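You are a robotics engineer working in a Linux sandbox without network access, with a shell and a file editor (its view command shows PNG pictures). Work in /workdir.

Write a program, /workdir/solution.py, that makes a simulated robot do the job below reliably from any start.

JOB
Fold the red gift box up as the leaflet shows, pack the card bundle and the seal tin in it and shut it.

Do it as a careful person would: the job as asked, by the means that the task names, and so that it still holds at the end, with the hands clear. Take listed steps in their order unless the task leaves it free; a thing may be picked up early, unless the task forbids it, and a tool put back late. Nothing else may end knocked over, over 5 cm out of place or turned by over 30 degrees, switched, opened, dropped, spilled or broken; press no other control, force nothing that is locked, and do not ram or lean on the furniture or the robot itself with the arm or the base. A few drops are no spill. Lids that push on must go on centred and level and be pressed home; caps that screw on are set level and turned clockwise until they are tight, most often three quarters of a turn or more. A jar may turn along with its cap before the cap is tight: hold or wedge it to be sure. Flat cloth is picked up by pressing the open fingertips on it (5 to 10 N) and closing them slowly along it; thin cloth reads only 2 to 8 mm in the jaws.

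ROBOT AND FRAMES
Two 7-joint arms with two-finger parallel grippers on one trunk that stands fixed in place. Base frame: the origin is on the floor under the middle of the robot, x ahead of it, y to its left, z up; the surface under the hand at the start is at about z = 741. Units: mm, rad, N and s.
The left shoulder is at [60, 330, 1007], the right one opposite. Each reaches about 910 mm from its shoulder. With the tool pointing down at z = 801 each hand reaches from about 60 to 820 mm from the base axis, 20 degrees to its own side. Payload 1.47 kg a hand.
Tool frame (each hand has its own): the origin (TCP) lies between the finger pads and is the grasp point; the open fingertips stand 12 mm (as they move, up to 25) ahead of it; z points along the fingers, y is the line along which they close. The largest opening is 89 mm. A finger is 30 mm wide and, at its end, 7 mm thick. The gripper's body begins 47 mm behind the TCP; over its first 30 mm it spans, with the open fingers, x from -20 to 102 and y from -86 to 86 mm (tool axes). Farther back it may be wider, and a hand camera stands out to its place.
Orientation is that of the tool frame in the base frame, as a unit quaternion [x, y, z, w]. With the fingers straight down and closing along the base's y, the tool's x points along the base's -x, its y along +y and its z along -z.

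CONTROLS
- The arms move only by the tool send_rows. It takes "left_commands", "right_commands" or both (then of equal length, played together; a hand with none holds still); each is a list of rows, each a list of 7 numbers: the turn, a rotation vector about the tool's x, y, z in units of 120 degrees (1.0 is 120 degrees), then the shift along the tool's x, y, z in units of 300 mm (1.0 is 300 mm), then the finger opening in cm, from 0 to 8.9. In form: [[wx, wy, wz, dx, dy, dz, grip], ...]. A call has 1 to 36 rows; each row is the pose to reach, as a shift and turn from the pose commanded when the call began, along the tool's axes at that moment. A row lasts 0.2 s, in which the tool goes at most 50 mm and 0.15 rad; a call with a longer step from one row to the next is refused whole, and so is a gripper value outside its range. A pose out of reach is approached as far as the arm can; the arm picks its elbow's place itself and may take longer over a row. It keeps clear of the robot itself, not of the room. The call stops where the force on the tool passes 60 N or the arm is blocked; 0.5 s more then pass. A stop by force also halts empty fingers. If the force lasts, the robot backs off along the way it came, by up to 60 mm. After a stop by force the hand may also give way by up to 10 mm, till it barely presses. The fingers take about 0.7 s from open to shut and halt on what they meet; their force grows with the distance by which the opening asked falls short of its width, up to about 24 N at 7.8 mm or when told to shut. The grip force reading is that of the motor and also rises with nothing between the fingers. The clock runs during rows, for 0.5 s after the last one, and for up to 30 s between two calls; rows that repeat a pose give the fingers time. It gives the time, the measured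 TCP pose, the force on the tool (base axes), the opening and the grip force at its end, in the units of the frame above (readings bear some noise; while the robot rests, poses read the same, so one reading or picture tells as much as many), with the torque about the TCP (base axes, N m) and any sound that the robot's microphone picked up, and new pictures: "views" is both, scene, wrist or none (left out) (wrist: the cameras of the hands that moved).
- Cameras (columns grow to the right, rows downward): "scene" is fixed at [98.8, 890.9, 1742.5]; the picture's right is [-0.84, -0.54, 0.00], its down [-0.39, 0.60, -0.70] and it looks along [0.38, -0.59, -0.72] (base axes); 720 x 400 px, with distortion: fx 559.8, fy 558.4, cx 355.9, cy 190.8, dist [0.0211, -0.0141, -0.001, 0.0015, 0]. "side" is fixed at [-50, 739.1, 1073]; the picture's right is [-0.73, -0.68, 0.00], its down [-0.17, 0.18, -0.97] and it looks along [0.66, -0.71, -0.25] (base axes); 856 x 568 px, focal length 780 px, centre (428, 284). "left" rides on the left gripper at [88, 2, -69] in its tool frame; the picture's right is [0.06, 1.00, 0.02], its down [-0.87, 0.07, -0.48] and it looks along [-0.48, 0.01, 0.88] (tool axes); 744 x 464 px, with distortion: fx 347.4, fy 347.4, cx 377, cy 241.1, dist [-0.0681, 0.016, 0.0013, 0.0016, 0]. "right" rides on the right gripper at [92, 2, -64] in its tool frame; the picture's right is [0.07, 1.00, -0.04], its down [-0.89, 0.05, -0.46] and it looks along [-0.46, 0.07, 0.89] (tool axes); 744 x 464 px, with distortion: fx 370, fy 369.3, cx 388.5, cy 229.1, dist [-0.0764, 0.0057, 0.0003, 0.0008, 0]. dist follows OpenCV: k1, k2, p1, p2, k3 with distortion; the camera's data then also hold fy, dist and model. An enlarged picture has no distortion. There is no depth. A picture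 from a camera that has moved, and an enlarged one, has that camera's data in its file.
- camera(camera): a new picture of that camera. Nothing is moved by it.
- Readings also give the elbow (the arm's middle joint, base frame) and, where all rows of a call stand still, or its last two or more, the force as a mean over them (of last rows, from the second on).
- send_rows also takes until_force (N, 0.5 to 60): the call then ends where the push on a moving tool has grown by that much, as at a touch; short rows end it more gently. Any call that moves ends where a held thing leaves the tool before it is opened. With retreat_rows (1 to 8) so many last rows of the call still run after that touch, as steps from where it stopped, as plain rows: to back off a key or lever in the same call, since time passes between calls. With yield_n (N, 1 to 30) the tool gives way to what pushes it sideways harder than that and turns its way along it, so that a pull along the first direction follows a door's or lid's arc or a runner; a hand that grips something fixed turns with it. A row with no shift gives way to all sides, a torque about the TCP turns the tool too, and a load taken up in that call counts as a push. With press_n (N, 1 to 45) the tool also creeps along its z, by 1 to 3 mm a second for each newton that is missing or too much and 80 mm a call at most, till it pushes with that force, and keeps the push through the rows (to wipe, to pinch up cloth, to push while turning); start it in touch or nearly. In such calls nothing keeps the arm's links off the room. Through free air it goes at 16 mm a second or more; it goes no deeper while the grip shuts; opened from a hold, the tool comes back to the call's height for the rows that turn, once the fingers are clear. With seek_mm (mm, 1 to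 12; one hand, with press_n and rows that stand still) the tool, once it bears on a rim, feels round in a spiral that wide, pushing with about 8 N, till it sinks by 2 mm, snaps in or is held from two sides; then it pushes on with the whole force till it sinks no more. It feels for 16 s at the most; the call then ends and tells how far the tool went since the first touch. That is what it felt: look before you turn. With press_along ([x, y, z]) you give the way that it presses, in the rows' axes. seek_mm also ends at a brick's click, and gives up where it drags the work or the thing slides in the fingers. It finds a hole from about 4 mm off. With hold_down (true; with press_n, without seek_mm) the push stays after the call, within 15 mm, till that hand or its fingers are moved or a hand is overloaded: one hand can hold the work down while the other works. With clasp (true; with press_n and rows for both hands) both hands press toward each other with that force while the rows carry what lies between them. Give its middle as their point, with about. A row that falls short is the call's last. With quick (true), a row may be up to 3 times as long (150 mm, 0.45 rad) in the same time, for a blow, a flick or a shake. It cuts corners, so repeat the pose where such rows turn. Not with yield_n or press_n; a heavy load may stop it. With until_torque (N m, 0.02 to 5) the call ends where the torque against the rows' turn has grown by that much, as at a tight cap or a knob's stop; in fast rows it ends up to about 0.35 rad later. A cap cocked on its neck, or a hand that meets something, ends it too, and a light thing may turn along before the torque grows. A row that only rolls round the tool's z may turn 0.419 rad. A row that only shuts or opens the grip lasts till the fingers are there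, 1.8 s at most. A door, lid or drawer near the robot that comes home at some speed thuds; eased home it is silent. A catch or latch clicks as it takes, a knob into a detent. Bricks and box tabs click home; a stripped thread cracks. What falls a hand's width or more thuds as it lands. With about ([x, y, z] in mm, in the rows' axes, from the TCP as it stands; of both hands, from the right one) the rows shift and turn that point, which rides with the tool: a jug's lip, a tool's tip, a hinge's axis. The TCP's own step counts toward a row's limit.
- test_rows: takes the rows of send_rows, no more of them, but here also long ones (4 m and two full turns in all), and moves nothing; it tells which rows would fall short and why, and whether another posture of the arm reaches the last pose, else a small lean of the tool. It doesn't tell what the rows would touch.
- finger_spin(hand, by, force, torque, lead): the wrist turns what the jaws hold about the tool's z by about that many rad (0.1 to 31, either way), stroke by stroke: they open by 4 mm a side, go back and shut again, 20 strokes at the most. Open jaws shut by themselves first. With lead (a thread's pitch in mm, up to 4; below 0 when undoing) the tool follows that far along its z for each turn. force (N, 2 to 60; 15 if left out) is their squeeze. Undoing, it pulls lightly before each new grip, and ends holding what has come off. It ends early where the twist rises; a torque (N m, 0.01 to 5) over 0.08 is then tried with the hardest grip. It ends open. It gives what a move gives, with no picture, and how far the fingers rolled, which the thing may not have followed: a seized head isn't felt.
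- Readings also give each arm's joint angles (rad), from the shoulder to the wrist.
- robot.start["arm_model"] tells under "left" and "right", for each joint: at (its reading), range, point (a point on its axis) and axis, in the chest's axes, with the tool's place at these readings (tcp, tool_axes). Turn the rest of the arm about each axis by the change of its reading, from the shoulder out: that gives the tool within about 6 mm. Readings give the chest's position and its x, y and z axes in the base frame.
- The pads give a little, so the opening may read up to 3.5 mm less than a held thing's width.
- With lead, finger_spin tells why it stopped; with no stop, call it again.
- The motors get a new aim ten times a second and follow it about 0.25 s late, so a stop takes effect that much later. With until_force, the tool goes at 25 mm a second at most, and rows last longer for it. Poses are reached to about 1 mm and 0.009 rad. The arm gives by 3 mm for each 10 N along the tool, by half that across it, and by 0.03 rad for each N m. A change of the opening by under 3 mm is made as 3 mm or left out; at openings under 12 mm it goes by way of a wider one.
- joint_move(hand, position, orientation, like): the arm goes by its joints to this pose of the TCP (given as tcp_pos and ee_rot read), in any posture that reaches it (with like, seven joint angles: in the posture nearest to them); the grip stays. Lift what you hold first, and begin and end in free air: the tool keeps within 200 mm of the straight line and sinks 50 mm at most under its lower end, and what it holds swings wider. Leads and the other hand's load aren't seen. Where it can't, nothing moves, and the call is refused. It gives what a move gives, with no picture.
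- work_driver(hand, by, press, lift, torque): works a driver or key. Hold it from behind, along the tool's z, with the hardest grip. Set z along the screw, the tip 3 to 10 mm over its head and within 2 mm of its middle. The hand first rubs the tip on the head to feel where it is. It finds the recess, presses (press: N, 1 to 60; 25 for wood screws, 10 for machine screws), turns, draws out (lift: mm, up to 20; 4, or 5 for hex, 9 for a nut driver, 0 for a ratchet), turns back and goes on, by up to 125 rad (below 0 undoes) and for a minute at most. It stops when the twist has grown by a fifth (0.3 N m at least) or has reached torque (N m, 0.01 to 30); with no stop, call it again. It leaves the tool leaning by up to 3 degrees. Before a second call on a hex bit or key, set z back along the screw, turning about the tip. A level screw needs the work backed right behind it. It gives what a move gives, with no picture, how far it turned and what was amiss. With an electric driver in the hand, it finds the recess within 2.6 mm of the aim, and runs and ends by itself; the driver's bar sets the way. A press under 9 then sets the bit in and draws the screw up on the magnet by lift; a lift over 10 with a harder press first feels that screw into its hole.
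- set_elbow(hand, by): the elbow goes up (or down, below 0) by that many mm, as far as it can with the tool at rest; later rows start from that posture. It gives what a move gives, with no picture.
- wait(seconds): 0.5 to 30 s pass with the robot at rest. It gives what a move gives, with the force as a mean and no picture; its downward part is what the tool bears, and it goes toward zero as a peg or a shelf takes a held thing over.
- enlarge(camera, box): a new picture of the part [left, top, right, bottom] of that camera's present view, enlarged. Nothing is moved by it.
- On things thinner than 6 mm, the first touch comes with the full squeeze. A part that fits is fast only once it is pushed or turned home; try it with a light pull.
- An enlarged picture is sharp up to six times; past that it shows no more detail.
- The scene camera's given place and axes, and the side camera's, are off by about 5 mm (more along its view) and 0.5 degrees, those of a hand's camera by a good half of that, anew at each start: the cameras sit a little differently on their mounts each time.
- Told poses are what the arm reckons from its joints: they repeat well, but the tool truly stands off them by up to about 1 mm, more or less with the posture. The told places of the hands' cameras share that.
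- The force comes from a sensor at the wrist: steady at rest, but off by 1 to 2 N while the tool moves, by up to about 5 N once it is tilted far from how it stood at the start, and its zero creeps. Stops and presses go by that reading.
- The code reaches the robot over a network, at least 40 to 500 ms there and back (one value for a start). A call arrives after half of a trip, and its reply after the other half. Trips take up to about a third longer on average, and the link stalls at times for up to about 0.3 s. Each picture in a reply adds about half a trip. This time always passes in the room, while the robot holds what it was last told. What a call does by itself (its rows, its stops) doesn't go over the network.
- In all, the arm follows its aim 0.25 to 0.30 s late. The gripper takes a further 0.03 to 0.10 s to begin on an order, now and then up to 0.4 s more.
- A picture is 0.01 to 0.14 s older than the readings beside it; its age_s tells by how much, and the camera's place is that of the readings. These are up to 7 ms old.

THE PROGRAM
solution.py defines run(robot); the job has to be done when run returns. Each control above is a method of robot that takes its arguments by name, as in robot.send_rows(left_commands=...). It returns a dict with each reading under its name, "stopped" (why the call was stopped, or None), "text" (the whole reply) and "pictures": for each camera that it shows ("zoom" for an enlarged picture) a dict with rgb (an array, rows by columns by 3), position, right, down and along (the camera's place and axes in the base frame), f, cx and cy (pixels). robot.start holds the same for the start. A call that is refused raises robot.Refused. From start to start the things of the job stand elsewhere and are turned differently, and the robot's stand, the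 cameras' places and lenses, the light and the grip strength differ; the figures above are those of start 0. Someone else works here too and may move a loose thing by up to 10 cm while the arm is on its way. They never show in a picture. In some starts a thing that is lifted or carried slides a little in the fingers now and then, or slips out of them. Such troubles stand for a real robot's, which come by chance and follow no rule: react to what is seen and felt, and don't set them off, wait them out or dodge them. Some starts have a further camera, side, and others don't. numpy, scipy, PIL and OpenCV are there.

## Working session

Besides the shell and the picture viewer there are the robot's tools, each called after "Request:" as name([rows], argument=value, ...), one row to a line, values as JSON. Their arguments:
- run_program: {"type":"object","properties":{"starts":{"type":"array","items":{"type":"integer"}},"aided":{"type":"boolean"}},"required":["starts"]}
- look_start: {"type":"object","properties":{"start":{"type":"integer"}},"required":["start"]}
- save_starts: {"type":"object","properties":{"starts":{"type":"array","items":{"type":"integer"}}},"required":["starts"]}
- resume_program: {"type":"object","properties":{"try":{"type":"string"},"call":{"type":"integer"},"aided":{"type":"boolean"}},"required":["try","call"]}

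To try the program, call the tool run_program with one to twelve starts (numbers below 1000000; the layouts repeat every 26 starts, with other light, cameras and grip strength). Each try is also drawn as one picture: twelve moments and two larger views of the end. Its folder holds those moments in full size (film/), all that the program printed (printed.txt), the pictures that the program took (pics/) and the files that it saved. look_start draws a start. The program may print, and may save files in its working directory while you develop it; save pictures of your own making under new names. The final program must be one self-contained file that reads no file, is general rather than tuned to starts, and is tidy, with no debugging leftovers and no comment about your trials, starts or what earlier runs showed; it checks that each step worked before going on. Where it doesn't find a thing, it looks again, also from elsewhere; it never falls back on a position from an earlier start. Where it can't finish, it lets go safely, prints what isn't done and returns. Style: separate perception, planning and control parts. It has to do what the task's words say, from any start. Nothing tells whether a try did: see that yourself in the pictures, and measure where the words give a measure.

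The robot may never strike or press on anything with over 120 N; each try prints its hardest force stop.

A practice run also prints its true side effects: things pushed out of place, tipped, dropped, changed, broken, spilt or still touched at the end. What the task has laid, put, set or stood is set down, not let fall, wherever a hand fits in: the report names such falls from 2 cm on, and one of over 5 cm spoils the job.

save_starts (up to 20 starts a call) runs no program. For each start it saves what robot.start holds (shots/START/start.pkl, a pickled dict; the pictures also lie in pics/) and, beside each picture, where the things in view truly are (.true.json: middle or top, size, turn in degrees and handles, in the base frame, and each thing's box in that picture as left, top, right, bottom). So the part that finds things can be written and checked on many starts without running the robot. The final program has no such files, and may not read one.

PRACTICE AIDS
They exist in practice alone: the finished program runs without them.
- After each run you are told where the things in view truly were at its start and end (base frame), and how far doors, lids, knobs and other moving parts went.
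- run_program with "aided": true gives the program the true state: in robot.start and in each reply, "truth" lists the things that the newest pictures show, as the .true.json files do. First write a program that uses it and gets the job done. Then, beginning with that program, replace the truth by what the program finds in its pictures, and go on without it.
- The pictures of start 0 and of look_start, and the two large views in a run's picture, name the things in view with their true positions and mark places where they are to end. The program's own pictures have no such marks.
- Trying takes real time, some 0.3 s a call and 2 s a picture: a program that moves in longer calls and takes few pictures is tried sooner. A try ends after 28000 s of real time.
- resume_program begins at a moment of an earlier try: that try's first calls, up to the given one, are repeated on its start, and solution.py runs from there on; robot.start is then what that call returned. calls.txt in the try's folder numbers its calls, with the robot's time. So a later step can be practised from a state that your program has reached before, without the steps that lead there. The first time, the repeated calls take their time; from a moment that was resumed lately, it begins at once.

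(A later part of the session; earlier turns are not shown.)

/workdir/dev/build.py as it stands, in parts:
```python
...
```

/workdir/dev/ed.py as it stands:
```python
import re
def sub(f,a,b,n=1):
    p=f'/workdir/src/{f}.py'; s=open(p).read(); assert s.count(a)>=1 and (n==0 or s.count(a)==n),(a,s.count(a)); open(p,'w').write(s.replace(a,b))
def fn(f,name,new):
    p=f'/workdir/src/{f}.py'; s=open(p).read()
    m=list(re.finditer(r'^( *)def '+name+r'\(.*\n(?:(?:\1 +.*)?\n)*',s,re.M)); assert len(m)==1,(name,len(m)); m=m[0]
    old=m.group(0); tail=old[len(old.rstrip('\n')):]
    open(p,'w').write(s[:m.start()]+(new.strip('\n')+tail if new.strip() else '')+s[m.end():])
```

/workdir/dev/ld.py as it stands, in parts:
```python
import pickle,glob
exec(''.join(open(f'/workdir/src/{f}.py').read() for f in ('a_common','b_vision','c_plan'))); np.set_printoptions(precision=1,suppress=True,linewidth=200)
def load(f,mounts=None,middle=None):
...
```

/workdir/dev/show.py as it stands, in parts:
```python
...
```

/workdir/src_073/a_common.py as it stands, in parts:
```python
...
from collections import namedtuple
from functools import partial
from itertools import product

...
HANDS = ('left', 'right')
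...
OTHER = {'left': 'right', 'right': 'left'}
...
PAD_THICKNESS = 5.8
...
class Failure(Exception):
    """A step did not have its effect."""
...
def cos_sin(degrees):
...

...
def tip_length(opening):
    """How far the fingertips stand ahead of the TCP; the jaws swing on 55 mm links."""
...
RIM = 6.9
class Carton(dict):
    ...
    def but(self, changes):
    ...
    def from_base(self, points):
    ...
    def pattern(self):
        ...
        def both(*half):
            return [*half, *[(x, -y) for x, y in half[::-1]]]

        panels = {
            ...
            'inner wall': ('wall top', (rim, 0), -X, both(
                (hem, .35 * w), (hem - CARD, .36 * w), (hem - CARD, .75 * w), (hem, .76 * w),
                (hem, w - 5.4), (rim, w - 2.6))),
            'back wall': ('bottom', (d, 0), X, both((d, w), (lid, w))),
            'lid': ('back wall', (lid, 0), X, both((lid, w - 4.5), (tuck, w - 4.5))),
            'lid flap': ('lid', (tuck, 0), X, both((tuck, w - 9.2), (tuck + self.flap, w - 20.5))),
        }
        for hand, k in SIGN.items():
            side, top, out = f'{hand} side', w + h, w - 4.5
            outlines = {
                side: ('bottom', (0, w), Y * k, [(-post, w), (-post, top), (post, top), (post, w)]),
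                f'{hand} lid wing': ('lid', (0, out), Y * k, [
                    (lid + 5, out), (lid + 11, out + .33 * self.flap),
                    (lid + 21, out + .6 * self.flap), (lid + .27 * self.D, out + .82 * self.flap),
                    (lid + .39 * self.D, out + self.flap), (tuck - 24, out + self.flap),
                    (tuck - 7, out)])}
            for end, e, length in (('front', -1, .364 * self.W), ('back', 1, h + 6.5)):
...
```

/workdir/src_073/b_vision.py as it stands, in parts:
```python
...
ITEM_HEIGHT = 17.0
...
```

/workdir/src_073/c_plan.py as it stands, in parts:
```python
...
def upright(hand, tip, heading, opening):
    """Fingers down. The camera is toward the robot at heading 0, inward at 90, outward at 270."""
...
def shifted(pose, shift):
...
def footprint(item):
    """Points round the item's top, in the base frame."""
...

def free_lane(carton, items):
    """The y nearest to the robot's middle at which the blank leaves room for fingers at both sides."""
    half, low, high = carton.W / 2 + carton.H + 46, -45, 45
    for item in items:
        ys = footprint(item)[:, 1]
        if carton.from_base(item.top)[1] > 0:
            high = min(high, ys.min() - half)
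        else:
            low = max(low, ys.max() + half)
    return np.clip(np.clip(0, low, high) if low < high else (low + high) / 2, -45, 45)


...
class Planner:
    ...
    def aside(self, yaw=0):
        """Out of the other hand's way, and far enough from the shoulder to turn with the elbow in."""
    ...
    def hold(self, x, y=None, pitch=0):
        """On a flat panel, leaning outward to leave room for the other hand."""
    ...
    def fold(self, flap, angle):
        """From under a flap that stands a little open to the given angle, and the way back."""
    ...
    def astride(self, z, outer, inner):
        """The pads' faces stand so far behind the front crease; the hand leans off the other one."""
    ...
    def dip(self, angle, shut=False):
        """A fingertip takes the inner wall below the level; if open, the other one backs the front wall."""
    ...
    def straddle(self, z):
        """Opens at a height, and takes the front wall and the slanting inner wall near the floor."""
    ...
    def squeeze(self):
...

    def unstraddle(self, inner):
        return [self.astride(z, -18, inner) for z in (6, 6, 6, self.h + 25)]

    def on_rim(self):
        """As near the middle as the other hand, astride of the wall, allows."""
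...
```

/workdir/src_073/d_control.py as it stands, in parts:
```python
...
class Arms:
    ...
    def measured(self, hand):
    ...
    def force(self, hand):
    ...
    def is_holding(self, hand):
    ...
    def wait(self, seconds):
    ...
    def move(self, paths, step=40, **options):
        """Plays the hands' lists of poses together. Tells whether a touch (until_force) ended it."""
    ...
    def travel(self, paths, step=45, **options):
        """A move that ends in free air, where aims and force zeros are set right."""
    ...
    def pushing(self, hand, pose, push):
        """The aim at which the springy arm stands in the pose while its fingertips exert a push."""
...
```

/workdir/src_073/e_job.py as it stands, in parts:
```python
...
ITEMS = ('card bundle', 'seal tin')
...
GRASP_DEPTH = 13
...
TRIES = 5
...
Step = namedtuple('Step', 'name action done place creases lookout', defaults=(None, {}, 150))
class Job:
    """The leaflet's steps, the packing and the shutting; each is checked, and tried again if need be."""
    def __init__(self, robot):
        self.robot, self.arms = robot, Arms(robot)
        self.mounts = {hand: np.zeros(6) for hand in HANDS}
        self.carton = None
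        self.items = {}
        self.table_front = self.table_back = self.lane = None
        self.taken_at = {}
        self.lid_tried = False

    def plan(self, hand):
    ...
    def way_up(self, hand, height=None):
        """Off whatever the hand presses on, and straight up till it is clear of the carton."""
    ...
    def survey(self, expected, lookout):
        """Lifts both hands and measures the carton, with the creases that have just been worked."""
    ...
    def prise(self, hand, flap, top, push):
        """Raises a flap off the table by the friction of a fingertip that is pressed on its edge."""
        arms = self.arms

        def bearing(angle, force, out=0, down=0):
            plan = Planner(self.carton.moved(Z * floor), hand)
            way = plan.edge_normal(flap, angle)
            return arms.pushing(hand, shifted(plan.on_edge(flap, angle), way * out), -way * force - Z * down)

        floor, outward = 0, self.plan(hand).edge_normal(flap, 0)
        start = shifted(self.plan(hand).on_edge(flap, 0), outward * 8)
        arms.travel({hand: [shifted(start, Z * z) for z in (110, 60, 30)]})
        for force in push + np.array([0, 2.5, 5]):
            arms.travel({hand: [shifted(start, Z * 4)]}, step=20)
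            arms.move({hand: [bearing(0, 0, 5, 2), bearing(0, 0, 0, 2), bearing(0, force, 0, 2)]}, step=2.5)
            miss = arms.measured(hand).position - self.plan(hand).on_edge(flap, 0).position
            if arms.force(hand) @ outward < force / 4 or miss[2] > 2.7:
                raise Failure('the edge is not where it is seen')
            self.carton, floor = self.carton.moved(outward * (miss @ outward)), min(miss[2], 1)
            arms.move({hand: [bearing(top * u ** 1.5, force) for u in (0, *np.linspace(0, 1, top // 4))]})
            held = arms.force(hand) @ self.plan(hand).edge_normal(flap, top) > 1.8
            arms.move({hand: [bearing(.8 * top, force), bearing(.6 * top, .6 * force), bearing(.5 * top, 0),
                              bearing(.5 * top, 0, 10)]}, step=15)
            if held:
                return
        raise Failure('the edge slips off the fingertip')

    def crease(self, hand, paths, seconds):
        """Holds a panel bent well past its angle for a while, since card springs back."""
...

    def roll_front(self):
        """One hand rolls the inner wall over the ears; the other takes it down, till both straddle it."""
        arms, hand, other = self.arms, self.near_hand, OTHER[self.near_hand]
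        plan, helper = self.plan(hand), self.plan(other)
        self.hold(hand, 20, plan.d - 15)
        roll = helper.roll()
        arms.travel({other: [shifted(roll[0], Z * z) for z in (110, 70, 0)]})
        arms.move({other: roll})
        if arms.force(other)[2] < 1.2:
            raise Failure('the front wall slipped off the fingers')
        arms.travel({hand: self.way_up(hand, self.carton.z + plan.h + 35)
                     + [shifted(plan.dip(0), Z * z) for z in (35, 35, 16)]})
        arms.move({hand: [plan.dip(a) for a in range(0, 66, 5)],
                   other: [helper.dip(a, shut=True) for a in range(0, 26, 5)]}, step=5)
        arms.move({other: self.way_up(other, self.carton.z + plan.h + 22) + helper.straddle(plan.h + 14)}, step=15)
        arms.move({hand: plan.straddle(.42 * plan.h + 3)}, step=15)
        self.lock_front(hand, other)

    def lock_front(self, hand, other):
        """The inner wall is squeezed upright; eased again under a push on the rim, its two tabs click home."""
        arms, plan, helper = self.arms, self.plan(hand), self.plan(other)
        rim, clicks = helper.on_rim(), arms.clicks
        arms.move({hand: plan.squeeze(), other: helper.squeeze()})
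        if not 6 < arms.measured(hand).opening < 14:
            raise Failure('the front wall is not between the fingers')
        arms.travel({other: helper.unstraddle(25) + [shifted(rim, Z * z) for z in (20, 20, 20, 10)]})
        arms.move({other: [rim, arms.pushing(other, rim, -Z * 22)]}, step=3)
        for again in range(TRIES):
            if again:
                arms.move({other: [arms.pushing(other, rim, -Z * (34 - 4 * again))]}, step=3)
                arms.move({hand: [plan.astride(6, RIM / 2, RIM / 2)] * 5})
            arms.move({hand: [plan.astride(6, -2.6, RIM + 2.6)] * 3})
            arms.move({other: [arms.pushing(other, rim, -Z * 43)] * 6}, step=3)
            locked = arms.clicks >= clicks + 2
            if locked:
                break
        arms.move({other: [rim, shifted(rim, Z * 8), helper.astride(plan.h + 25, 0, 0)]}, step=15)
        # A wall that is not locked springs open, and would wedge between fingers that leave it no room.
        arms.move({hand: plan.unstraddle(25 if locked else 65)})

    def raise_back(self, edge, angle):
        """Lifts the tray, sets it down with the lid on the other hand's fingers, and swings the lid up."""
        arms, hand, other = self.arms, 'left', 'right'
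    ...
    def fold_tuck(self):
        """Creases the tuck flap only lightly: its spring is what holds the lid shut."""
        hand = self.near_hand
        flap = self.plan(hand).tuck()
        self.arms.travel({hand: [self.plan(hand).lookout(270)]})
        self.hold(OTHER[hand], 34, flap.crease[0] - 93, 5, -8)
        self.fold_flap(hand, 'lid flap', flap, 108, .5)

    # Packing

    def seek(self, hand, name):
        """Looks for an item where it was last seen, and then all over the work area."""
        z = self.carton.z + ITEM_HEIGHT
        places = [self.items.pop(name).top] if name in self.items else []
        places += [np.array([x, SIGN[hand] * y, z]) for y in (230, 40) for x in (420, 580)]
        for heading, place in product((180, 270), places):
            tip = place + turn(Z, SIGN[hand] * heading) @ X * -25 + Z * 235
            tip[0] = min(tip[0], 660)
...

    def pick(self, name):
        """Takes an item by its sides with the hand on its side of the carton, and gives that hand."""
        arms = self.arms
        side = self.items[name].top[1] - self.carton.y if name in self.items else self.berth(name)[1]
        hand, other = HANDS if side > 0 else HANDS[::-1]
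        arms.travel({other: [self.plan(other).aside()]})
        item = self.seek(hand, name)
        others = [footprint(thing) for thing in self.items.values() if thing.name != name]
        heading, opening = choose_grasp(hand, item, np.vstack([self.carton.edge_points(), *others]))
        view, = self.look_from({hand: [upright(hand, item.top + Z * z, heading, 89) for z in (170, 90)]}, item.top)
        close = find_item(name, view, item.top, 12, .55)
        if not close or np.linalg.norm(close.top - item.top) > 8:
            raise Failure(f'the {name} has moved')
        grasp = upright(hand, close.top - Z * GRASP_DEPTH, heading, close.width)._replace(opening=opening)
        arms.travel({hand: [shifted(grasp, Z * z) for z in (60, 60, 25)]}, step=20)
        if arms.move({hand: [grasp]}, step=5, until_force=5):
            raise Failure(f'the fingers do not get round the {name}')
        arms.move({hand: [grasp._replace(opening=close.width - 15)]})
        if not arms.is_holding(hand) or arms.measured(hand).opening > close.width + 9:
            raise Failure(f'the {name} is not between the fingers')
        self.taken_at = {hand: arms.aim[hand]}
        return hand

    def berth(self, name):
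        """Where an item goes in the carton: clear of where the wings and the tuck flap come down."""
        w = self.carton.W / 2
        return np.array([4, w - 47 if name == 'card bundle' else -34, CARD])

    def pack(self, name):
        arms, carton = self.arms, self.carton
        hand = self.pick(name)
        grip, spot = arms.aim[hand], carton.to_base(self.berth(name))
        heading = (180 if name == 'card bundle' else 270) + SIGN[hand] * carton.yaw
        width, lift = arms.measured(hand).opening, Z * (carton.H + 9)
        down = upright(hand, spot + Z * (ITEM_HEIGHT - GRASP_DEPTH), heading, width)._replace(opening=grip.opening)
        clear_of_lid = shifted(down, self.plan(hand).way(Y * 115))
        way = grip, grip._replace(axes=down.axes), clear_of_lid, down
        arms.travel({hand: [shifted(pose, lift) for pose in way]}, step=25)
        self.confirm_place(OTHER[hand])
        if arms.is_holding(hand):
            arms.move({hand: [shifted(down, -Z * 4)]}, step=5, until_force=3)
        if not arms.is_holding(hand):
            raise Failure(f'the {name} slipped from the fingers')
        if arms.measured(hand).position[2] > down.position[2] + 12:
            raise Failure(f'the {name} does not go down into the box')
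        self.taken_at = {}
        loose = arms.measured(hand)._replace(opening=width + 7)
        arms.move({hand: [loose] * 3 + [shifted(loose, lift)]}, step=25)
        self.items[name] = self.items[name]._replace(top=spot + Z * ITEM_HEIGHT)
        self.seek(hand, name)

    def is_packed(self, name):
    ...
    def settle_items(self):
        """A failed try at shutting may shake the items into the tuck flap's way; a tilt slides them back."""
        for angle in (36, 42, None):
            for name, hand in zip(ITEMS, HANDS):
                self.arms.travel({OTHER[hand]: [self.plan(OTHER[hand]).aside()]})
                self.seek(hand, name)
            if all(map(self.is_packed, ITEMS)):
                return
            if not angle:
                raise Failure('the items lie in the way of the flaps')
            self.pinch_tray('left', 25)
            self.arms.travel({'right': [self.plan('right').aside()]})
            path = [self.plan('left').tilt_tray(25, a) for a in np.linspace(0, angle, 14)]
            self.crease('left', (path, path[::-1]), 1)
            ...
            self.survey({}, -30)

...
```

```bash
cd /workdir && python - <<'E'
import sys; sys.path.insert(0,'dev')
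from ed import *
fn('c_plan','free_lane','''
def lane_half_width(carton):
    """The flat blank, with room for the fingers at its sides."""
    return carton.W / 2 + carton.H + 46


def free_lane(carton, items):
    """The y near the robot's middle at which the blank's lane is as clear of the items as can be."""
    half, low, high = lane_half_width(carton), -45, 45
    for item in items:
        ys = footprint(item)[:, 1]
        if carton.from_base(item.top)[1] > 0:
            high = min(high, ys.min() - half)
        else:
            low = max(low, ys.max() + half)
    return np.clip(np.clip(0, low, high) if low < high else (low + high) / 2, -45, 45)


def way_out_of_lane(carton, lane, item, margin):
    """The shift in y that takes an item out of the lane by a margin; zero if it lies that far out."""
    ys = footprint(item)[:, 1] - lane
    side = np.sign(ys.mean())
    return side * max(0, lane_half_width(carton) + margin - (side * ys).min())
''')
sub('e_job','''    def pick(self, name):
        """Takes an item by its sides with the hand on its side of the carton, and gives that hand."""
        arms = self.arms
        side = self.items[name].top[1] - self.carton.y if name in self.items else self.berth(name)[1]
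        hand, other = HANDS if side > 0 else HANDS[::-1]
        arms.travel({other: [self.plan(other).aside()]})
        item = self.seek(hand, name)
''','''    def locate(self, name):
        """Seeks an item with the hand on its side of the carton, and gives both."""
        side = self.items[name].top[1] - self.carton.y if name in self.items else self.berth(name)[1]
        hand, other = HANDS if side > 0 else HANDS[::-1]
        self.arms.travel({other: [self.plan(other).aside()]})
        return hand, self.seek(hand, name)

    def pick(self, name):
        """Takes an item by its sides, and gives the hand that holds it."""
        arms, (hand, item) = self.arms, self.locate(name)
''')
sub('e_job','''    def berth(self, name):''','''    def set_down(self, hand, name, down):
        """Lowers a carried item by touch, lets go, and looks where it lies."""
        arms = self.arms
        if arms.is_holding(hand):
            arms.move({hand: [shifted(down, -Z * 4)]}, step=5, until_force=3)
        if not arms.is_holding(hand):
            raise Failure(f'the {name} slipped from the fingers')
        pose = arms.measured(hand)
        if pose.position[2] > down.position[2] + 12:
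            raise Failure(f'the {name} does not go down into its place')
        self.taken_at = {}
        loose = pose._replace(opening=pose.opening + 7)
        arms.move({hand: [loose] * 3 + [shifted(loose, Z * (self.carton.H + 9))]}, step=25)
        top = down.position + Z * (GRASP_DEPTH - tip_length(pose.opening))
        self.items[name] = self.items[name]._replace(top=top)
        self.seek(hand, name)

    def intruders(self):
        return [name for name, item in self.items.items() if way_out_of_lane(self.carton, self.lane, item, -5)]

    def make_room(self):
        """Sets items further aside that lie in the way of the folding."""
        for name in self.intruders():
            hand = self.pick(name)
            grip = self.arms.aim[hand]
            down = shifted(grip, Y * way_out_of_lane(self.carton, self.lane, self.items[name], 20))
            self.arms.travel({hand: [shifted(pose, Z * 10) for pose in (grip, down)]}, step=20)
            self.set_down(hand, name, down)

    def berth(self, name):''')
sub('e_job','''        if arms.is_holding(hand):
            arms.move({hand: [shifted(down, -Z * 4)]}, step=5, until_force=3)
        if not arms.is_holding(hand):
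            raise Failure(f'the {name} slipped from the fingers')
        if arms.measured(hand).position[2] > down.position[2] + 12:
            raise Failure(f'the {name} does not go down into the box')
        self.taken_at = {}
        loose = arms.measured(hand)._replace(opening=width + 7)
        arms.move({hand: [loose] * 3 + [shifted(loose, lift)]}, step=25)
        self.items[name] = self.items[name]._replace(top=spot + Z * ITEM_HEIGHT)
        self.seek(hand, name)
''','''        self.set_down(hand, name, down)
''')
sub('e_job','''            for name, hand in zip(ITEMS, HANDS):
                self.arms.travel({OTHER[hand]: [self.plan(OTHER[hand]).aside()]})
                self.seek(hand, name)
''','''            for name in ITEMS:
                self.locate(name)
''')
sub('e_job','''        arms.travel({hand: [shifted(start, Z * z) for z in (110, 60, 30)]})
''','''        arms.travel({hand: [shifted(start, Z * z) for z in (110, 60, 30)]})
        if arms.move({hand: [shifted(start, Z * 6)]}, step=5, until_force=6):
            self.survey({}, 150)
            for name in ITEMS:
                self.locate(name)
            self.make_room()
            raise Failure('something lay in the way of the fingers')
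''')
sub('e_job','''        return [
            *[fold(f'{hand} side\'''','''        return [
            Step('making room', self.make_room, lambda: not self.intruders()),
            *[fold(f'{hand} side\'''')
sub('e_job','    # Packing\n','    # Handling the items\n')
E
python dev/build.py --strict 0 --last 7 --watch lock_front
```

```text
(no output)
```

Request:
run_program(starts=[24,16,21], aided=true)

```text
start 24: the program ran to its end; ended at 280 s after 140 calls; force stops 0; side effects: none; picture: runs/075_start24/film.png
truly, at the start (base frame, mm): red gift box middle [417.0, -127.0, 738.0], turned -124.0 degrees; card bundle middle [448.0, 107.0, 746.0], turned 144.0 degrees; red gift box inside top [418.0, -128.0, 740.0], turned -124.0 degrees; seal tin middle [431.0, -349.0, 746.0], turned -69.0 degrees; red gift box right back ear middle [435.0, -260.0, 738.0], turned to 0.0 degrees (shut 90.0, open 0.0); red gift box right lid wing middle [513.0, -299.0, 738.0], turned to 0.0 degrees (shut 90.0, open 0.0); red gift box right side middle [361.0, -211.0, 738.0], turned to -0.0 degrees (shut 90.0, open 0.0); red gift box back wall middle [491.0, -177.0, 738.0], turned to -0.0 degrees (shut 90.0, open 0.0); red gift box lid middle [560.0, -223.0, 738.0], turned to -0.0 degrees (shut 90.0, open 0.0); red gift box left side middle [473.0, -44.0, 738.0], turned to -0.0 degrees (shut 90.0, open 0.0); red gift box left front ear middle [397.0, 6.0, 738.0], turned to -0.0 degrees (shut 90.0, open 0.0); red gift box lid flap middle [626.0, -267.0, 738.0], turned to 0.0 degrees (shut 90.0, open 0.0); red gift box right front ear middle [286.0, -161.0, 738.0], turned to -0.0 degrees (shut 90.0, open 0.0); red gift box left back ear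 middle [546.0, -93.0, 738.0], turned to 0.0 degrees (shut 90.0, open 0.0); red gift box front wall middle [343.0, -78.0, 738.0], turned to -0.0 degrees (shut 90.0, open 0.0); red gift box wall top middle [321.0, -63.0, 738.0], turned to -0.0 degrees (shut 90.0, open 0.0)
truly, at the end (base frame, mm): red gift box middle [405.0, -42.0, 739.0], turned -90.0 degrees; card bundle middle [448.0, 191.0, 746.0], turned 143.0 degrees; red gift box inside top [407.0, -43.0, 740.0], turned -90.0 degrees; seal tin middle [431.0, -349.0, 746.0], turned -69.0 degrees; red gift box right back ear middle [493.0, -126.0, 761.0], turned to -11.4 degrees (shut 90.0, open 0.0); red gift box left back ear middle [494.0, 40.0, 761.0], turned to -12.8 degrees (shut 90.0, open 0.0); red gift box right lid wing middle [580.0, -134.0, 739.0], turned to 0.0 degrees (shut 90.0, open 0.0); red gift box left lid wing middle [581.0, 46.0, 739.0], turned to 0.1 degrees (shut 90.0, open 0.0); red gift box lid middle [578.0, -44.0, 739.0], turned to 0.1 degrees (shut 90.0, open 0.0); red gift box back wall middle [494.0, -43.0, 739.0], turned to -0.1 degrees (shut 90.0, open 0.0); red gift box right side middle [405.0, -120.0, 762.0], turned to 89.7 degrees (shut 90.0, open 0.0); red gift box left side middle [406.0, 35.0, 762.0], turned to 89.7 degrees (shut 90.0, open 0.0); red gift box lid flap middle [657.0, -44.0, 739.0], turned to 0.0 degrees (shut 90.0, open 0.0); red gift box wall top middle [343.0, -42.0, 784.0], turned to 92.7 degrees (shut 90.0, open 0.0); red gift box inner wall middle [346.0, -42.0, 761.0], turned to 86.4 degrees (shut 90.0, open 0.0); red gift box front wall middle [339.0, -42.0, 762.0], turned to 89.4 degrees (shut 90.0, open 0.0)
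truly, parts that move: red gift box right back ear turns from 90 (shut) to 0 (open) degrees: 0 at the start, -25.8 to 0 on the way, -11.4 at the end; red gift box right lid wing turns from 90 (shut) to 0 (open) degrees: 0 at the start, 0 to 0 on the way, 0 at the end; red gift box right side turns from 90 (shut) to 0 (open) degrees: -0 at the start, -0 to 145.3 on the way, 89.7 at the end; red gift box back wall turns from 90 (shut) to 0 (open) degrees: -0 at the start, -0.2 to 0.2 on the way, -0.1 at the end; red gift box lid turns from 90 (shut) to 0 (open) degrees: -0 at the start, -0 to 0.1 on the way, 0.1 at the end; red gift box left side turns from 90 (shut) to 0 (open) degrees: -0 at the start, -0 to 146.6 on the way, 89.7 at the end; red gift box left front ear turns from 90 (shut) to 0 (open) degrees: -0 at the start, -27.9 to 155 on the way, 89.6 at the end; red gift box lid flap turns from 90 (shut) to 0 (open) degrees: 0 at the start, 0 to 0 on the way, 0 at the end
END True the inner wall

start 16: the program ran to its end; ended at 303 s after 134 calls; force stops 0; side effects: none; picture: runs/075_start16/film.png
truly, at the start (base frame, mm): red gift box middle [554.0, -48.0, 737.0], turned -124.0 degrees; card bundle middle [620.0, 242.0, 743.0], turned -165.0 degrees; red gift box inside top [555.0, -49.0, 738.0], turned -124.0 degrees; seal tin middle [477.0, -233.0, 744.0], turned -145.0 degrees; red gift box left front ear middle [535.0, 86.0, 737.0], turned to -0.0 degrees (shut 90.0, open 0.0); red gift box inner wall middle [431.0, 34.0, 737.0], turned to -0.0 degrees (shut 90.0, open 0.0); red gift box wall top middle [454.0, 18.0, 737.0], turned to -0.0 degrees (shut 90.0, open 0.0); red gift box front wall middle [477.0, 3.0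, 737.0], turned to -0.0 degrees (shut 90.0, open 0.0); red gift box right side middle [498.0, -133.0, 737.0], turned to -0.0 degrees (shut 90.0, open 0.0); red gift box right front ear middle [422.0, -82.0, 737.0], turned to -0.0 degrees (shut 90.0, open 0.0); red gift box left side middle [610.0, 36.0, 737.0], turned to -0.0 degrees (shut 90.0, open 0.0); red gift box right back ear middle [574.0, -184.0, 737.0], turned to 0.0 degrees (shut 90.0, open 0.0); red gift box right lid wing middle [655.0, -225.0, 737.0], turned to 0.0 degrees (shut 90.0, open 0.0); red gift box back wall middle [630.0, -100.0, 737.0], turned to -0.0 degrees (shut 90.0, open 0.0); red gift box left back ear middle [686.0, -15.0, 737.0], turned to 0.0 degrees (shut 90.0, open 0.0); stamp cleaner bottle middle [683.0, 451.0, 848.0], turned -52.0 degrees
truly, at the end (base frame, mm): red gift box middle [545.0, 1.0, 737.0], turned -87.0 degrees; card bundle middle [620.0, 242.0, 743.0], turned -165.0 degrees; red gift box inside top [547.0, 1.0, 738.0], turned -87.0 degrees; seal tin middle [477.0, -233.0, 744.0], turned -145.0 degrees; red gift box right back ear middle [640.0, -76.0, 762.0], turned to -9.9 degrees (shut 90.0, open 0.0); red gift box left back ear middle [632.0, 87.0, 762.0], turned to -9.9 degrees (shut 90.0, open 0.0); red gift box right side middle [549.0, -75.0, 762.0], turned to 89.6 degrees (shut 90.0, open 0.0); red gift box left side middle [541.0, 78.0, 762.0], turned to 89.6 degrees (shut 90.0, open 0.0); red gift box left lid wing middle [722.0, 101.0, 737.0], turned to 0.0 degrees (shut 90.0, open 0.0); red gift box right lid wing middle [731.0, -80.0, 737.0], turned to 0.1 degrees (shut 90.0, open 0.0); red gift box back wall middle [637.0, 6.0, 737.0], turned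 to -0.1 degrees (shut 90.0, open 0.0); red gift box lid middle [723.0, 10.0, 737.0], turned to 0.1 degrees (shut 90.0, open 0.0); red gift box wall top middle [481.0, -2.0, 787.0], turned to 92.3 degrees (shut 90.0, open 0.0); red gift box left front ear middle [479.0, 47.0, 762.0], turned to 89.6 degrees (shut 90.0, open 0.0); red gift box inner wall middle [485.0, -2.0, 762.0], turned to 86.8 degrees (shut 90.0, open 0.0); red gift box front wall middle [478.0, -2.0, 762.0], turned to 89.4 degrees (shut 90.0, open 0.0)
truly, parts that move: red gift box left front ear turns from 90 (shut) to 0 (open) degrees: -0 at the start, -23.5 to 153 on the way, 89.6 at the end; red gift box inner wall turns from 90 (shut) to 0 (open) degrees: -0 at the start, -0 to 121.9 on the way, 86.8 at the end; red gift box wall top turns from 90 (shut) to 0 (open) degrees: -0 at the start, -0 to 92.9 on the way, 92.3 at the end; red gift box front wall turns from 90 (shut) to 0 (open) degrees: -0 at the start, -0 to 91.6 on the way, 89.4 at the end; red gift box right side turns from 90 (shut) to 0 (open) degrees: -0 at the start, -0 to 144.4 on the way, 89.6 at the end; red gift box right front ear turns from 90 (shut) to 0 (open) degrees: -0 at the start, -23.1 to 158.4 on the way, 89.6 at the end; red gift box left side turns from 90 (shut) to 0 (open) degrees: -0 at the start, -0 to 144.6 on the way, 89.6 at the end; red gift box right back ear turns from 90 (shut) to 0 (open) degrees: 0 at the start, -23 to 0 on the way, -9.9 at the end
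END True the inner wall

start 21: the program ran to its end; ended at 271 s after 134 calls; force stops 0; side effects: none; picture: runs/075_start21/film.png
truly, at the start (base frame, mm): red gift box middle [368.0, -90.0, 743.0], turned -81.0 degrees; card bundle middle [373.0, 167.0, 750.0], turned 124.0 degrees; red gift box inside top [370.0, -90.0, 744.0], turned -81.0 degrees; seal tin middle [411.0, -312.0, 750.0], turned -117.0 degrees; red gift box left back ear middle [441.0, 23.0, 743.0], turned to 0.0 degrees (shut 90.0, open 0.0); red gift box left lid wing middle [530.0, 26.0, 743.0], turned to 0.0 degrees (shut 90.0, open 0.0); red gift box left side middle [352.0, 8.0, 743.0], turned to -0.0 degrees (shut 90.0, open 0.0); red gift box back wall middle [458.0, -75.0, 743.0], turned to -0.0 degrees (shut 90.0, open 0.0); red gift box lid middle [542.0, -62.0, 743.0], turned to 0.0 degrees (shut 90.0, open 0.0); red gift box lid flap middle [621.0, -49.0, 743.0], turned to 0.0 degrees (shut 90.0, open 0.0); red gift box left front ear middle [262.0, -7.0, 743.0], turned to -0.0 degrees (shut 90.0, open 0.0); red gift box right lid wing middle [559.0, -149.0, 743.0], turned to 0.0 degrees (shut 90.0, open 0.0); red gift box right back ear middle [473.0, -174.0, 743.0], turned to 0.0 degrees (shut 90.0, open 0.0); red gift box front wall middle [279.0, -105.0, 743.0], turned to -0.0 degrees (shut 90.0, open 0.0); red gift box right side middle [384.0, -188.0, 743.0], turned to -0.0 degrees (shut 90.0, open 0.0); red gift box wall top middle [253.0, -109.0, 743.0], turned to -0.0 degrees (shut 90.0, open 0.0)
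truly, at the end (base frame, mm): red gift box middle [371.0, -43.0, 743.0], turned -91.0 degrees; card bundle middle [373.0, 167.0, 750.0], turned 124.0 degrees; red gift box inside top [373.0, -44.0, 744.0], turned -91.0 degrees; seal tin middle [411.0, -312.0, 750.0], turned -117.0 degrees; red gift box left back ear middle [462.0, 38.0, 766.0], turned to -12.9 degrees (shut 90.0, open 0.0); red gift box right back ear middle [459.0, -128.0, 766.0], turned to -13.9 degrees (shut 90.0, open 0.0); red gift box right lid wing middle [549.0, -135.0, 743.0], turned to 0.0 degrees (shut 90.0, open 0.0); red gift box left lid wing middle [551.0, 43.0, 743.0], turned to 0.1 degrees (shut 90.0, open 0.0); red gift box lid middle [547.0, -46.0, 743.0], turned to 0.1 degrees (shut 90.0, open 0.0); red gift box back wall middle [462.0, -45.0, 743.0], turned to -0.1 degrees (shut 90.0, open 0.0); red gift box left side middle [372.0, 33.0, 766.0], turned to 89.3 degrees (shut 90.0, open 0.0); red gift box right side middle [370.0, -120.0, 766.0], turned to 89.3 degrees (shut 90.0, open 0.0); red gift box lid flap middle [628.0, -47.0, 743.0], turned to 0.0 degrees (shut 90.0, open 0.0); red gift box wall top middle [307.0, -43.0, 789.0], turned to 89.6 degrees (shut 90.0, open 0.0); red gift box left front ear middle [308.0, 6.0, 766.0], turned to 89.5 degrees (shut 90.0, open 0.0); red gift box inner wall middle [311.0, -43.0, 766.0], turned to 89.6 degrees (shut 90.0, open 0.0)
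truly, parts that move: red gift box left back ear turns from 90 (shut) to 0 (open) degrees: 0 at the start, -27.9 to 0 on the way, -12.9 at the end; red gift box left lid wing turns from 90 (shut) to 0 (open) degrees: 0 at the start, 0 to 0.1 on the way, 0.1 at the end; red gift box left side turns from 90 (shut) to 0 (open) degrees: -0 at the start, -0 to 146.4 on the way, 89.3 at the end; red gift box back wall turns from 90 (shut) to 0 (open) degrees: -0 at the start, -0.6 to 0.1 on the way, -0.1 at the end; red gift box lid turns from 90 (shut) to 0 (open) degrees: 0 at the start, -0.1 to 0.1 on the way, 0.1 at the end; red gift box lid flap turns from 90 (shut) to 0 (open) degrees: 0 at the start, 0 to 0 on the way, 0 at the end; red gift box left front ear turns from 90 (shut) to 0 (open) degrees: -0 at the start, -27.9 to 154.9 on the way, 89.5 at the end; red gift box right lid wing turns from 90 (shut) to 0 (open) degrees: 0 at the start, 0 to 0 on the way, 0 at the end
END True the inner wall
```

```bash
cd /workdir && python dev/build.py --run 075_start16 --first 7 --strict 0 --watch bring_lid_over,push,tuck_in
```

```text
resume 075_start16 97
```

Request:
resume_program(try="075_start16", call=97, aided=true)

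```text
start 16: the program ran to its end; ended at 307 s after 31 calls; force stops 1, the hardest at 60 N; side effects: gift box front is still touched; gift box inner is still touched; picture: runs/076_start16/film.png
truly, at the start (base frame, mm): red gift box middle [554.0, -48.0, 737.0], turned -124.0 degrees; card bundle middle [620.0, 242.0, 743.0], turned -165.0 degrees; red gift box inside top [555.0, -49.0, 738.0], turned -124.0 degrees; seal tin middle [477.0, -233.0, 744.0], turned -145.0 degrees; red gift box left front ear middle [535.0, 86.0, 737.0], turned to -0.0 degrees (shut 90.0, open 0.0); red gift box inner wall middle [431.0, 34.0, 737.0], turned to -0.0 degrees (shut 90.0, open 0.0); red gift box wall top middle [454.0, 18.0, 737.0], turned to -0.0 degrees (shut 90.0, open 0.0); red gift box front wall middle [477.0, 3.0, 737.0], turned to -0.0 degrees (shut 90.0, open 0.0); red gift box right side middle [498.0, -133.0, 737.0], turned to -0.0 degrees (shut 90.0, open 0.0); red gift box right front ear middle [422.0, -82.0, 737.0], turned to -0.0 degrees (shut 90.0, open 0.0); red gift box left side middle [610.0, 36.0, 737.0], turned to -0.0 degrees (shut 90.0, open 0.0); red gift box right back ear middle [574.0, -184.0, 737.0], turned to 0.0 degrees (shut 90.0, open 0.0); red gift box right lid wing middle [655.0, -225.0, 737.0], turned to 0.0 degrees (shut 90.0, open 0.0); red gift box back wall middle [630.0, -100.0, 737.0], turned to -0.0 degrees (shut 90.0, open 0.0); red gift box left back ear middle [686.0, -15.0, 737.0], turned to 0.0 degrees (shut 90.0, open 0.0); stamp cleaner bottle middle [683.0, 451.0, 848.0], turned -52.0 degrees
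truly, at the end (base frame, mm): red gift box middle [667.0, 62.0, 914.0], turned -88.0 degrees; card bundle middle [620.0, 242.0, 743.0], turned -165.0 degrees; red gift box inside top [668.0, 62.0, 915.0], turned -88.0 degrees; seal tin middle [477.0, -233.0, 744.0], turned -145.0 degrees; red gift box left front ear middle [602.0, 84.0, 965.0], turned to 89.9 degrees (shut 90.0, open 0.0); red gift box wall top middle [605.0, 29.0, 956.0], turned to 61.5 degrees (shut 90.0, open 0.0); red gift box inner wall middle [607.0, 43.0, 937.0], turned to 118.1 degrees (shut 90.0, open 0.0); red gift box front wall middle [600.0, 45.0, 934.0], turned to 90.4 degrees (shut 90.0, open 0.0); red gift box left side middle [665.0, 110.0, 980.0], turned to 87.9 degrees (shut 90.0, open 0.0); red gift box right side middle [670.0, -14.0, 888.0], turned to 87.9 degrees (shut 90.0, open 0.0); red gift box left back ear middle [756.0, 117.0, 983.0], turned to -9.9 degrees (shut 90.0, open 0.0); red gift box back wall middle [758.0, 66.0, 913.0], turned to -0.7 degrees (shut 90.0, open 0.0); red gift box right back ear middle [761.0, -14.0, 885.0], turned to -9.9 degrees (shut 90.0, open 0.0); red gift box left lid wing middle [845.0, 143.0, 966.0], turned to 0.0 degrees (shut 90.0, open 0.0); red gift box lid middle [845.0, 70.0, 912.0], turned to 0.2 degrees (shut 90.0, open 0.0); red gift box right lid wing middle [851.0, -2.0, 859.0], turned to 1.4 degrees (shut 90.0, open 0.0)
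truly, parts that move: red gift box left front ear turns from 90 (shut) to 0 (open) degrees: -0 at the start, -23.5 to 153 on the way, 89.9 at the end; red gift box inner wall turns from 90 (shut) to 0 (open) degrees: -0 at the start, -0 to 122 on the way, 118.1 at the end; red gift box wall top turns from 90 (shut) to 0 (open) degrees: -0 at the start, -0 to 70.3 on the way, 61.5 at the end; red gift box front wall turns from 90 (shut) to 0 (open) degrees: -0 at the start, -0 to 91.5 on the way, 90.4 at the end; red gift box right side turns from 90 (shut) to 0 (open) degrees: -0 at the start, -0 to 144.4 on the way, 87.9 at the end; red gift box right front ear turns from 90 (shut) to 0 (open) degrees: -0 at the start, -23.1 to 158.4 on the way, 89.9 at the end; red gift box left side turns from 90 (shut) to 0 (open) degrees: -0 at the start, -0 to 144.6 on the way, 87.9 at the end; red gift box right back ear turns from 90 (shut) to 0 (open) degrees: 0 at the start, -23 to 0 on the way, -9.9 at the end
The inner wall: a move was stopped in row 6 (right hand): the force on the tool passed its limit at 60 N (the readings are from after the stop); the commanded pose is now the measured one
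END False the inner wall
```

```bash
cd /workdir && grep -E "^==|wt=|iw=|pinch_tray\+5|release_tray" runs/076*/log.txt | sed 's/err\[[^]]*\]//' | cut -c1-150
```

```text
== 7 the inner wall call 97 t 230.0 real 0
  # 115 box[546.    0.5   2.4]  fw=90 wt=68 iw=108 ls=88 lfe=90 lbe=-10 rs=88 rfe=90 rbe=-10
  # 128 box[546.    0.5   2.4]  tilt37 wt=62 iw=118
```

```bash
cd /workdir && cut -c1-170 runs/076*/log.txt | tail -32; grep -A14 "roll_front+18\|roll_front+16" runs/075_start16/log.txt | cut -c1-150 | head -24; python dev/show.py 076
```

```text
== 7 the inner wall call 97 t 230.0 real 0
  . 98 hold+3 l[51.1 34.1 76.7] F[-0.1 -0.5  0.6] w0
  . 100 hold+5 l[51.7 34.3 14.6] F[ 0.2  0.2 -0.2] w0
  > 101 hold+6 l[52.  33.7  7.4] F[ 0.3 -0.2 19.9] w0
  . 102 roll_front+6 r[-182.7  -40.3   19.5] F[-0.5  0.2 -0.3] w0
  > 103 roll_front+7 r[-25.3 -40.2  62.2] F[-2.3  0.1  3.7] w0
  . 104 roll_front+10 l[-52.7  41.   67.9] F[ 0.  -0.1  0.1] w47
  > 105 roll_front+12 l[-55.4  40.   34. ] F[-4.7  2.6 17. ] w25 r[-27.5 -40.5  36.7] F[ 0.3 -0.4  0. ] w0
  ~ 106 stopped in row 10 (left hand): the held thing left the tool
  > 107 roll_front+14 r[-52.4 -40.9   8.8] F[ 0.6 -0.4  0.1] w31
  > 108 roll_front+15 l[-52.6  41.4   8.3] F[ 1.1  0.6 -1. ] w32
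  > 109 lock_front+4 l[-63.1  41.4   7.3] F[ 0.9  1.5 -0.9] w9 r[-63.4 -40.9   7.5] F[-0.6 -1.8  0.5] w9
  . 110 lock_front+7 r[-62.5 -22.5  65.9] F[0.  0.  0.2] w0
  > 111 lock_front+8 r[-61.2 -21.8  57.9] F[-0.6 -0.3 24.2] w0
  > 112 lock_front+13 l[-63.6  41.    8.9] F[ 0.3  0.1 -0.1] w12
  ! 113 stopped in row 6 (right hand): the force on the tool passed its limit at 60 N (the readings are from after the stop); the commanded pose is now the me
  > 113 lock_front+14 r[-60.9 -22.2  57.8] F[-0.8 -0.8  2.8] w0
  # 115 box[546.    0.5   2.4] err[ 1.  -1.5 -1.6] fw=90 wt=68 iw=108 ls=88 lfe=90 lbe=-10 rs=88 rfe=90 rbe=-10
 PRINT The inner wall: a move was stopped in row 6 (right hand): the force on the tool passed its limit at 60 N (the readings are from after the stop); the commanded pose
  . 116 survey+4 l[117.1  75.  223.5] F[-0.4  0.2 -0.4] w9 r[111.2 -73.  222.7] F[ 0.2  0.  -0.4] w0
  . 119 survey+4 l[-40.8  74.5 224.6] F[ 0.4 -0.3 -0.7] w9 r[-40.5 -74.2 225.5] F[-0.2 -0.1  0. ] w0
  . 122 survey+4 l[118.1  76.9 224.7] F[-0.4 -0.1  0.5] w9 r[110.8 -70.1 225.2] F[0. 0. 0.] w0
  . 125 survey+4 l[ 60.3  74.1 224.5] F[ 0.5  0.1 -0.1] w9 r[ 60.8 -73.8 226.4] F[0.  0.  0.1] w0
 EXC Failure('the box is not to be seen as expected')
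  # 128 box[546.    0.5   2.4] err[-121.   -61.5    0.4] tilt37 wt=62 iw=118
END False the inner wall t 302.0 real 160
```

View /tmp/m.png

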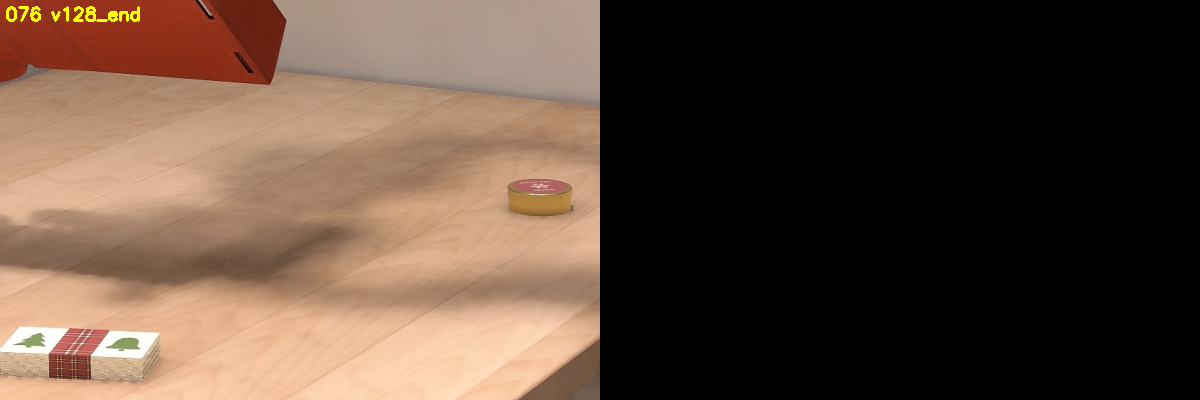

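```bash
cd /workdir && grep -n "^def track" -A32 src/b_vision.py && grep -n "^def fit_area" -A24 src/b_vision.py
```

```text
231:def track(carton, views, expected):
232-    """Finds the carton again, or gives None. Creases that are not named may have changed a little."""
233-    creases = [name for name in carton.pattern() if name in expected or carton[name]]
234-    spreads = dict(x=20, y=20, yaw=8, **{name: 8 for name in creases if name not in ('wall top', 'inner wall')})
235-    best, best_share = None, .45
236-    carton = fit_creases(carton, views, expected)
237-    for shift, yaw in ((12, 0), (64, 0), (64, 35), (64, -35)):
238-        guess = fit_area(carton.but({'yaw': carton.yaw + yaw}), views,
239-                         dict(x=shift, y=shift, yaw=shift / 4), 2 if shift < 20 else 4)
240-        guess, share = fit_edges(fit_creases(guess, views, expected), views, spreads)
241-        if share > best_share:
242-            best, best_share = guess, share
243-        if share > .7:
244-            break
245-    return best
246-
247-
248-Item = namedtuple('Item', 'name top yaw width score')
249-ITEM_HEIGHT = 17.0
250-BUNDLE_ASPECT = 1.8
251-
252-
253-def item_pattern(name):
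254-    """For unit width: points and normals of the top's edges, and points with weights for their red."""
255-    if name == 'seal tin':
256-        ring = np.stack(cos_sin(np.arange(0, 360, 10)), 1)
257-        return ring * .445, ring, ring[::3] * .3, np.full(12, .025)
258-    half = BUNDLE_ASPECT / 2
259-    edges = [(x, y, 0, 1) for x in np.linspace(-.8, .8, 11) for y in (-.5, .5)]
260-    edges += [(x, y, 1, 0) for x in (-half, -.27, .27, half) for y in np.linspace(-.4, .4, 5)]
261-    spots = np.array(list(product((-.78, -.42, -.15, -.05, .05, .15, .42, .78), (-.33, 0, .33))))
262-    return *np.hsplit(np.array(edges), 2), spots, np.where(abs(spots[:, 0]) < .27, .04, -.04)
263-
155:def fit_area(carton, views, steps, halvings=3):
156-    """Rough fit of the values named in steps, by the overlap of silhouettes."""
157-    def changed(values):
158-        return carton.but(dict(zip(steps, values)))
159-
160-    return changed(climb(lambda values: overlap(changed(values), views),
161-                         [carton[k] for k in steps], list(steps.values()), halvings)[0])
162-
163-
164-def fit_edges(carton, views, spreads, mounts=None, reaches=(10, 5, 3)):
165-    """Fine fit of the values named in spreads and, if given, of the cameras' mounts (in place).
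166-
167-    Returns the carton and the share of its visible outline that lies on edges in the pictures.
168-    """
169-    names = list(spreads)
170-    prior = np.array([carton[k] for k in names] + [0] * (12 if mounts else 0), float)
171-    spread = np.array(list(spreads.values()) + [3, 3, 3, .3, .3, .3] * (2 if mounts else 0), float)
172-    values = np.concatenate([prior[:len(names)], *(mounts.values() if mounts else [])])
173-
174-    def adopt(values):
175-        if mounts:
176-            mounts.update(zip(mounts, values[len(names):].reshape(2, 6).copy()))
177-            for view in views:
178-                view.mount(mounts[view.hand])
179-        return carton.but(dict(zip(names, values)))
```

```bash
cd /workdir && python - <<'E'
import sys; sys.path.insert(0,'dev')
from ed import *
sub('a_common','from functools import partial\n','from contextlib import suppress\nfrom functools import partial\n')
fn('e_job','roll_front','''
    def roll_front(self):
        """One hand rolls the inner wall over the ears; the other takes it down, till both straddle it."""
        arms, hand, other = self.arms, self.near_hand, OTHER[self.near_hand]
        plan, helper = self.plan(hand), self.plan(other)
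        self.hold(hand, 20, plan.d - 15)
        roll, onward = helper.stand_front_up() if self.front_curled else helper.roll()
        arms.travel({other: [shifted(roll[0], Z * z) for z in (110, 70, 0)]})
        arms.move({other: roll})
        if arms.force(other)[2] < 1.2 and not self.front_curled:
            raise Failure('the front wall slipped off the fingers')
        arms.travel({hand: self.way_up(hand, self.carton.z + plan.h + 35)
                     + [shifted(plan.dip(0), Z * z) for z in (35, 35, 16)]})
        self.front_curled = True
        try:
            arms.move({hand: [plan.dip(a) for a in range(0, 66, 5)], other: onward}, step=5)
            arms.move({other: self.way_up(other, self.carton.z + plan.h + 22) + helper.straddle(plan.h + 14)}, step=15)
            arms.move({hand: plan.straddle(.42 * plan.h + 3)}, step=15)
            self.lock_front(hand, other)
        except Failure:
            self.free_front()
            raise

    def free_front(self):
        """A wall that is not locked springs open, and would wedge between fingers that leave it no room."""
        for hand in HANDS:
            pose = self.arms.measured(hand)
            if pose.opening > 5:
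                height = pose.position[2] - tip_length(pose.opening) - self.carton.z
                self.arms.move({hand: self.plan(hand).unstraddle(65, height)})
            else:
                self.arms.move({hand: self.way_up(hand, self.carton.z + 2 * self.carton.H + 20)})
        self.carton = self.carton.but({'front wall': 60, 'wall top': 45, 'inner wall': 45})
''')
fn('e_job','lock_front','''
    def lock_front(self, hand, other):
        """The inner wall is squeezed upright; eased again under a push on the rim, its two tabs click home."""
        arms, plan, helper = self.arms, self.plan(hand), self.plan(other)
        rim, clicks = helper.on_rim(), arms.clicks
        arms.move({hand: plan.squeeze(), other: helper.squeeze()})
        if not 6 < arms.measured(hand).opening < 14:
            raise Failure('the front wall is not between the fingers')
        arms.travel({other: helper.unstraddle(25) + [shifted(rim, Z * z) for z in (20, 20, 20, 10)]})
        arms.move({other: [rim, arms.pushing(other, rim, -Z * 22)]}, step=3)
        for again in range(TRIES):
            if again:
                arms.move({other: [arms.pushing(other, rim, -Z * (34 - 4 * again))]}, step=3)
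                arms.move({hand: [plan.astride(6, RIM / 2, RIM / 2)] * 5})
            arms.move({hand: [plan.astride(6, -2.6, RIM + 2.6)] * 3})
            with suppress(Failure):  # A jolt may end this firm push; the clicks tell whether it was enough.
                arms.move({other: [arms.pushing(other, rim, -Z * 43)] * 6}, step=3)
            if arms.clicks >= clicks + 2:
                break
        else:
            raise Failure('the tabs are not heard to click home')
        arms.move({other: [rim, shifted(rim, Z * 8), helper.astride(plan.h + 25, 0, 0)]}, step=15)
        arms.move({hand: plan.unstraddle(25)})
''')
sub('e_job','        self.lid_tried = False\n','        self.front_curled = self.lid_tried = False\n')
fn('c_plan','unstraddle','''
    def unstraddle(self, inner, height=6):
        return [self.astride(z, -18, inner) for z in (height, height, height, self.h + 25)]
''')
fn('c_plan','roll','''
    def backs(self, x, z):
        """The backs of the shut fingers stand so far behind the front crease."""
        return self.astride(z, x - PAD_THICKNESS, x - PAD_THICKNESS)

    def roll(self):
        """Two paths: one raises the front wall and lays the inner wall over the ears, one goes on down."""
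        def rising(a):
            c, s = cos_sin(a)
            return self.backs(-(2 * self.h + 6) * c - 9.5, (2 * self.h + 6) * s - np.interp(a, (40, 85), (16, 12)))

        def rolling(a):
            c, s = cos_sin(a)
            radius, off = self.h - np.interp(a, (95, 180), (12, 3)), 1.5 + max(0, 7.4 * s + 8 * c)
            return self.backs(-radius * c - off * s, self.h + 6 + radius * s - off * c)

        return ([rising(a) for a in np.linspace(18, 85, 14)] + [rolling(a) for a in np.linspace(95, 180, 12)],
                [self.dip(a, shut=True) for a in range(0, 26, 5)])

    def stand_front_up(self):
        """The same for an inner wall that is curled in already: the front wall is just held upright."""
        path = [self.backs(x, z) for x, z in ((-85, 12), (-45, 12), (-22, 22), (-1.5, 28))]
        return path, path[-1:]
''')
E
grep -n "^def fit_creases" -A14 src/b_vision.py
cat > dev/x7.py <<'E'

_lock=Job.lock_front; _n=[0]
def lock_front(self,hand,other):
    _n[0]+=1
    if _n[0]==1:
        self.arms.move({hand: self.plan(hand).squeeze(), other: self.plan(other).squeeze()}); self.arms.wait(10)
        raise Failure('injected')
    return _lock(self,hand,other)
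Job.lock_front=lock_front
E
python dev/build.py --run 075_start16 --first 7 --last 7 --strict 3 --watch free_front,roll_front --extra dev/x7.py
```

```text
222:def fit_creases(carton, views, expected):
223-    """Tries all angles of the creases named; where the pictures don't tell, the expected ones win."""
224-    def score(angles):
225-        return overlap(carton.but(angles), views) - 5 * sum(abs(angles[k] - expected[k]) for k in expected)
226-
227-    choices = product(*[range(0, 101, 5 * len(expected)) for _ in expected])
228-    return carton.but(max((dict(zip(expected, angles)) for angles in choices), key=score))
229-
230-
231-def track(carton, views, expected):
232-    """Finds the carton again, or gives None. Creases that are not named may have changed a little."""
233-    creases = [name for name in carton.pattern() if name in expected or carton[name]]
234-    spreads = dict(x=20, y=20, yaw=8, **{name: 8 for name in creases if name not in ('wall top', 'inner wall')})
235-    best, best_share = None, .45
236-    carton = fit_creases(carton, views, expected)
resume 075_start16 97
```

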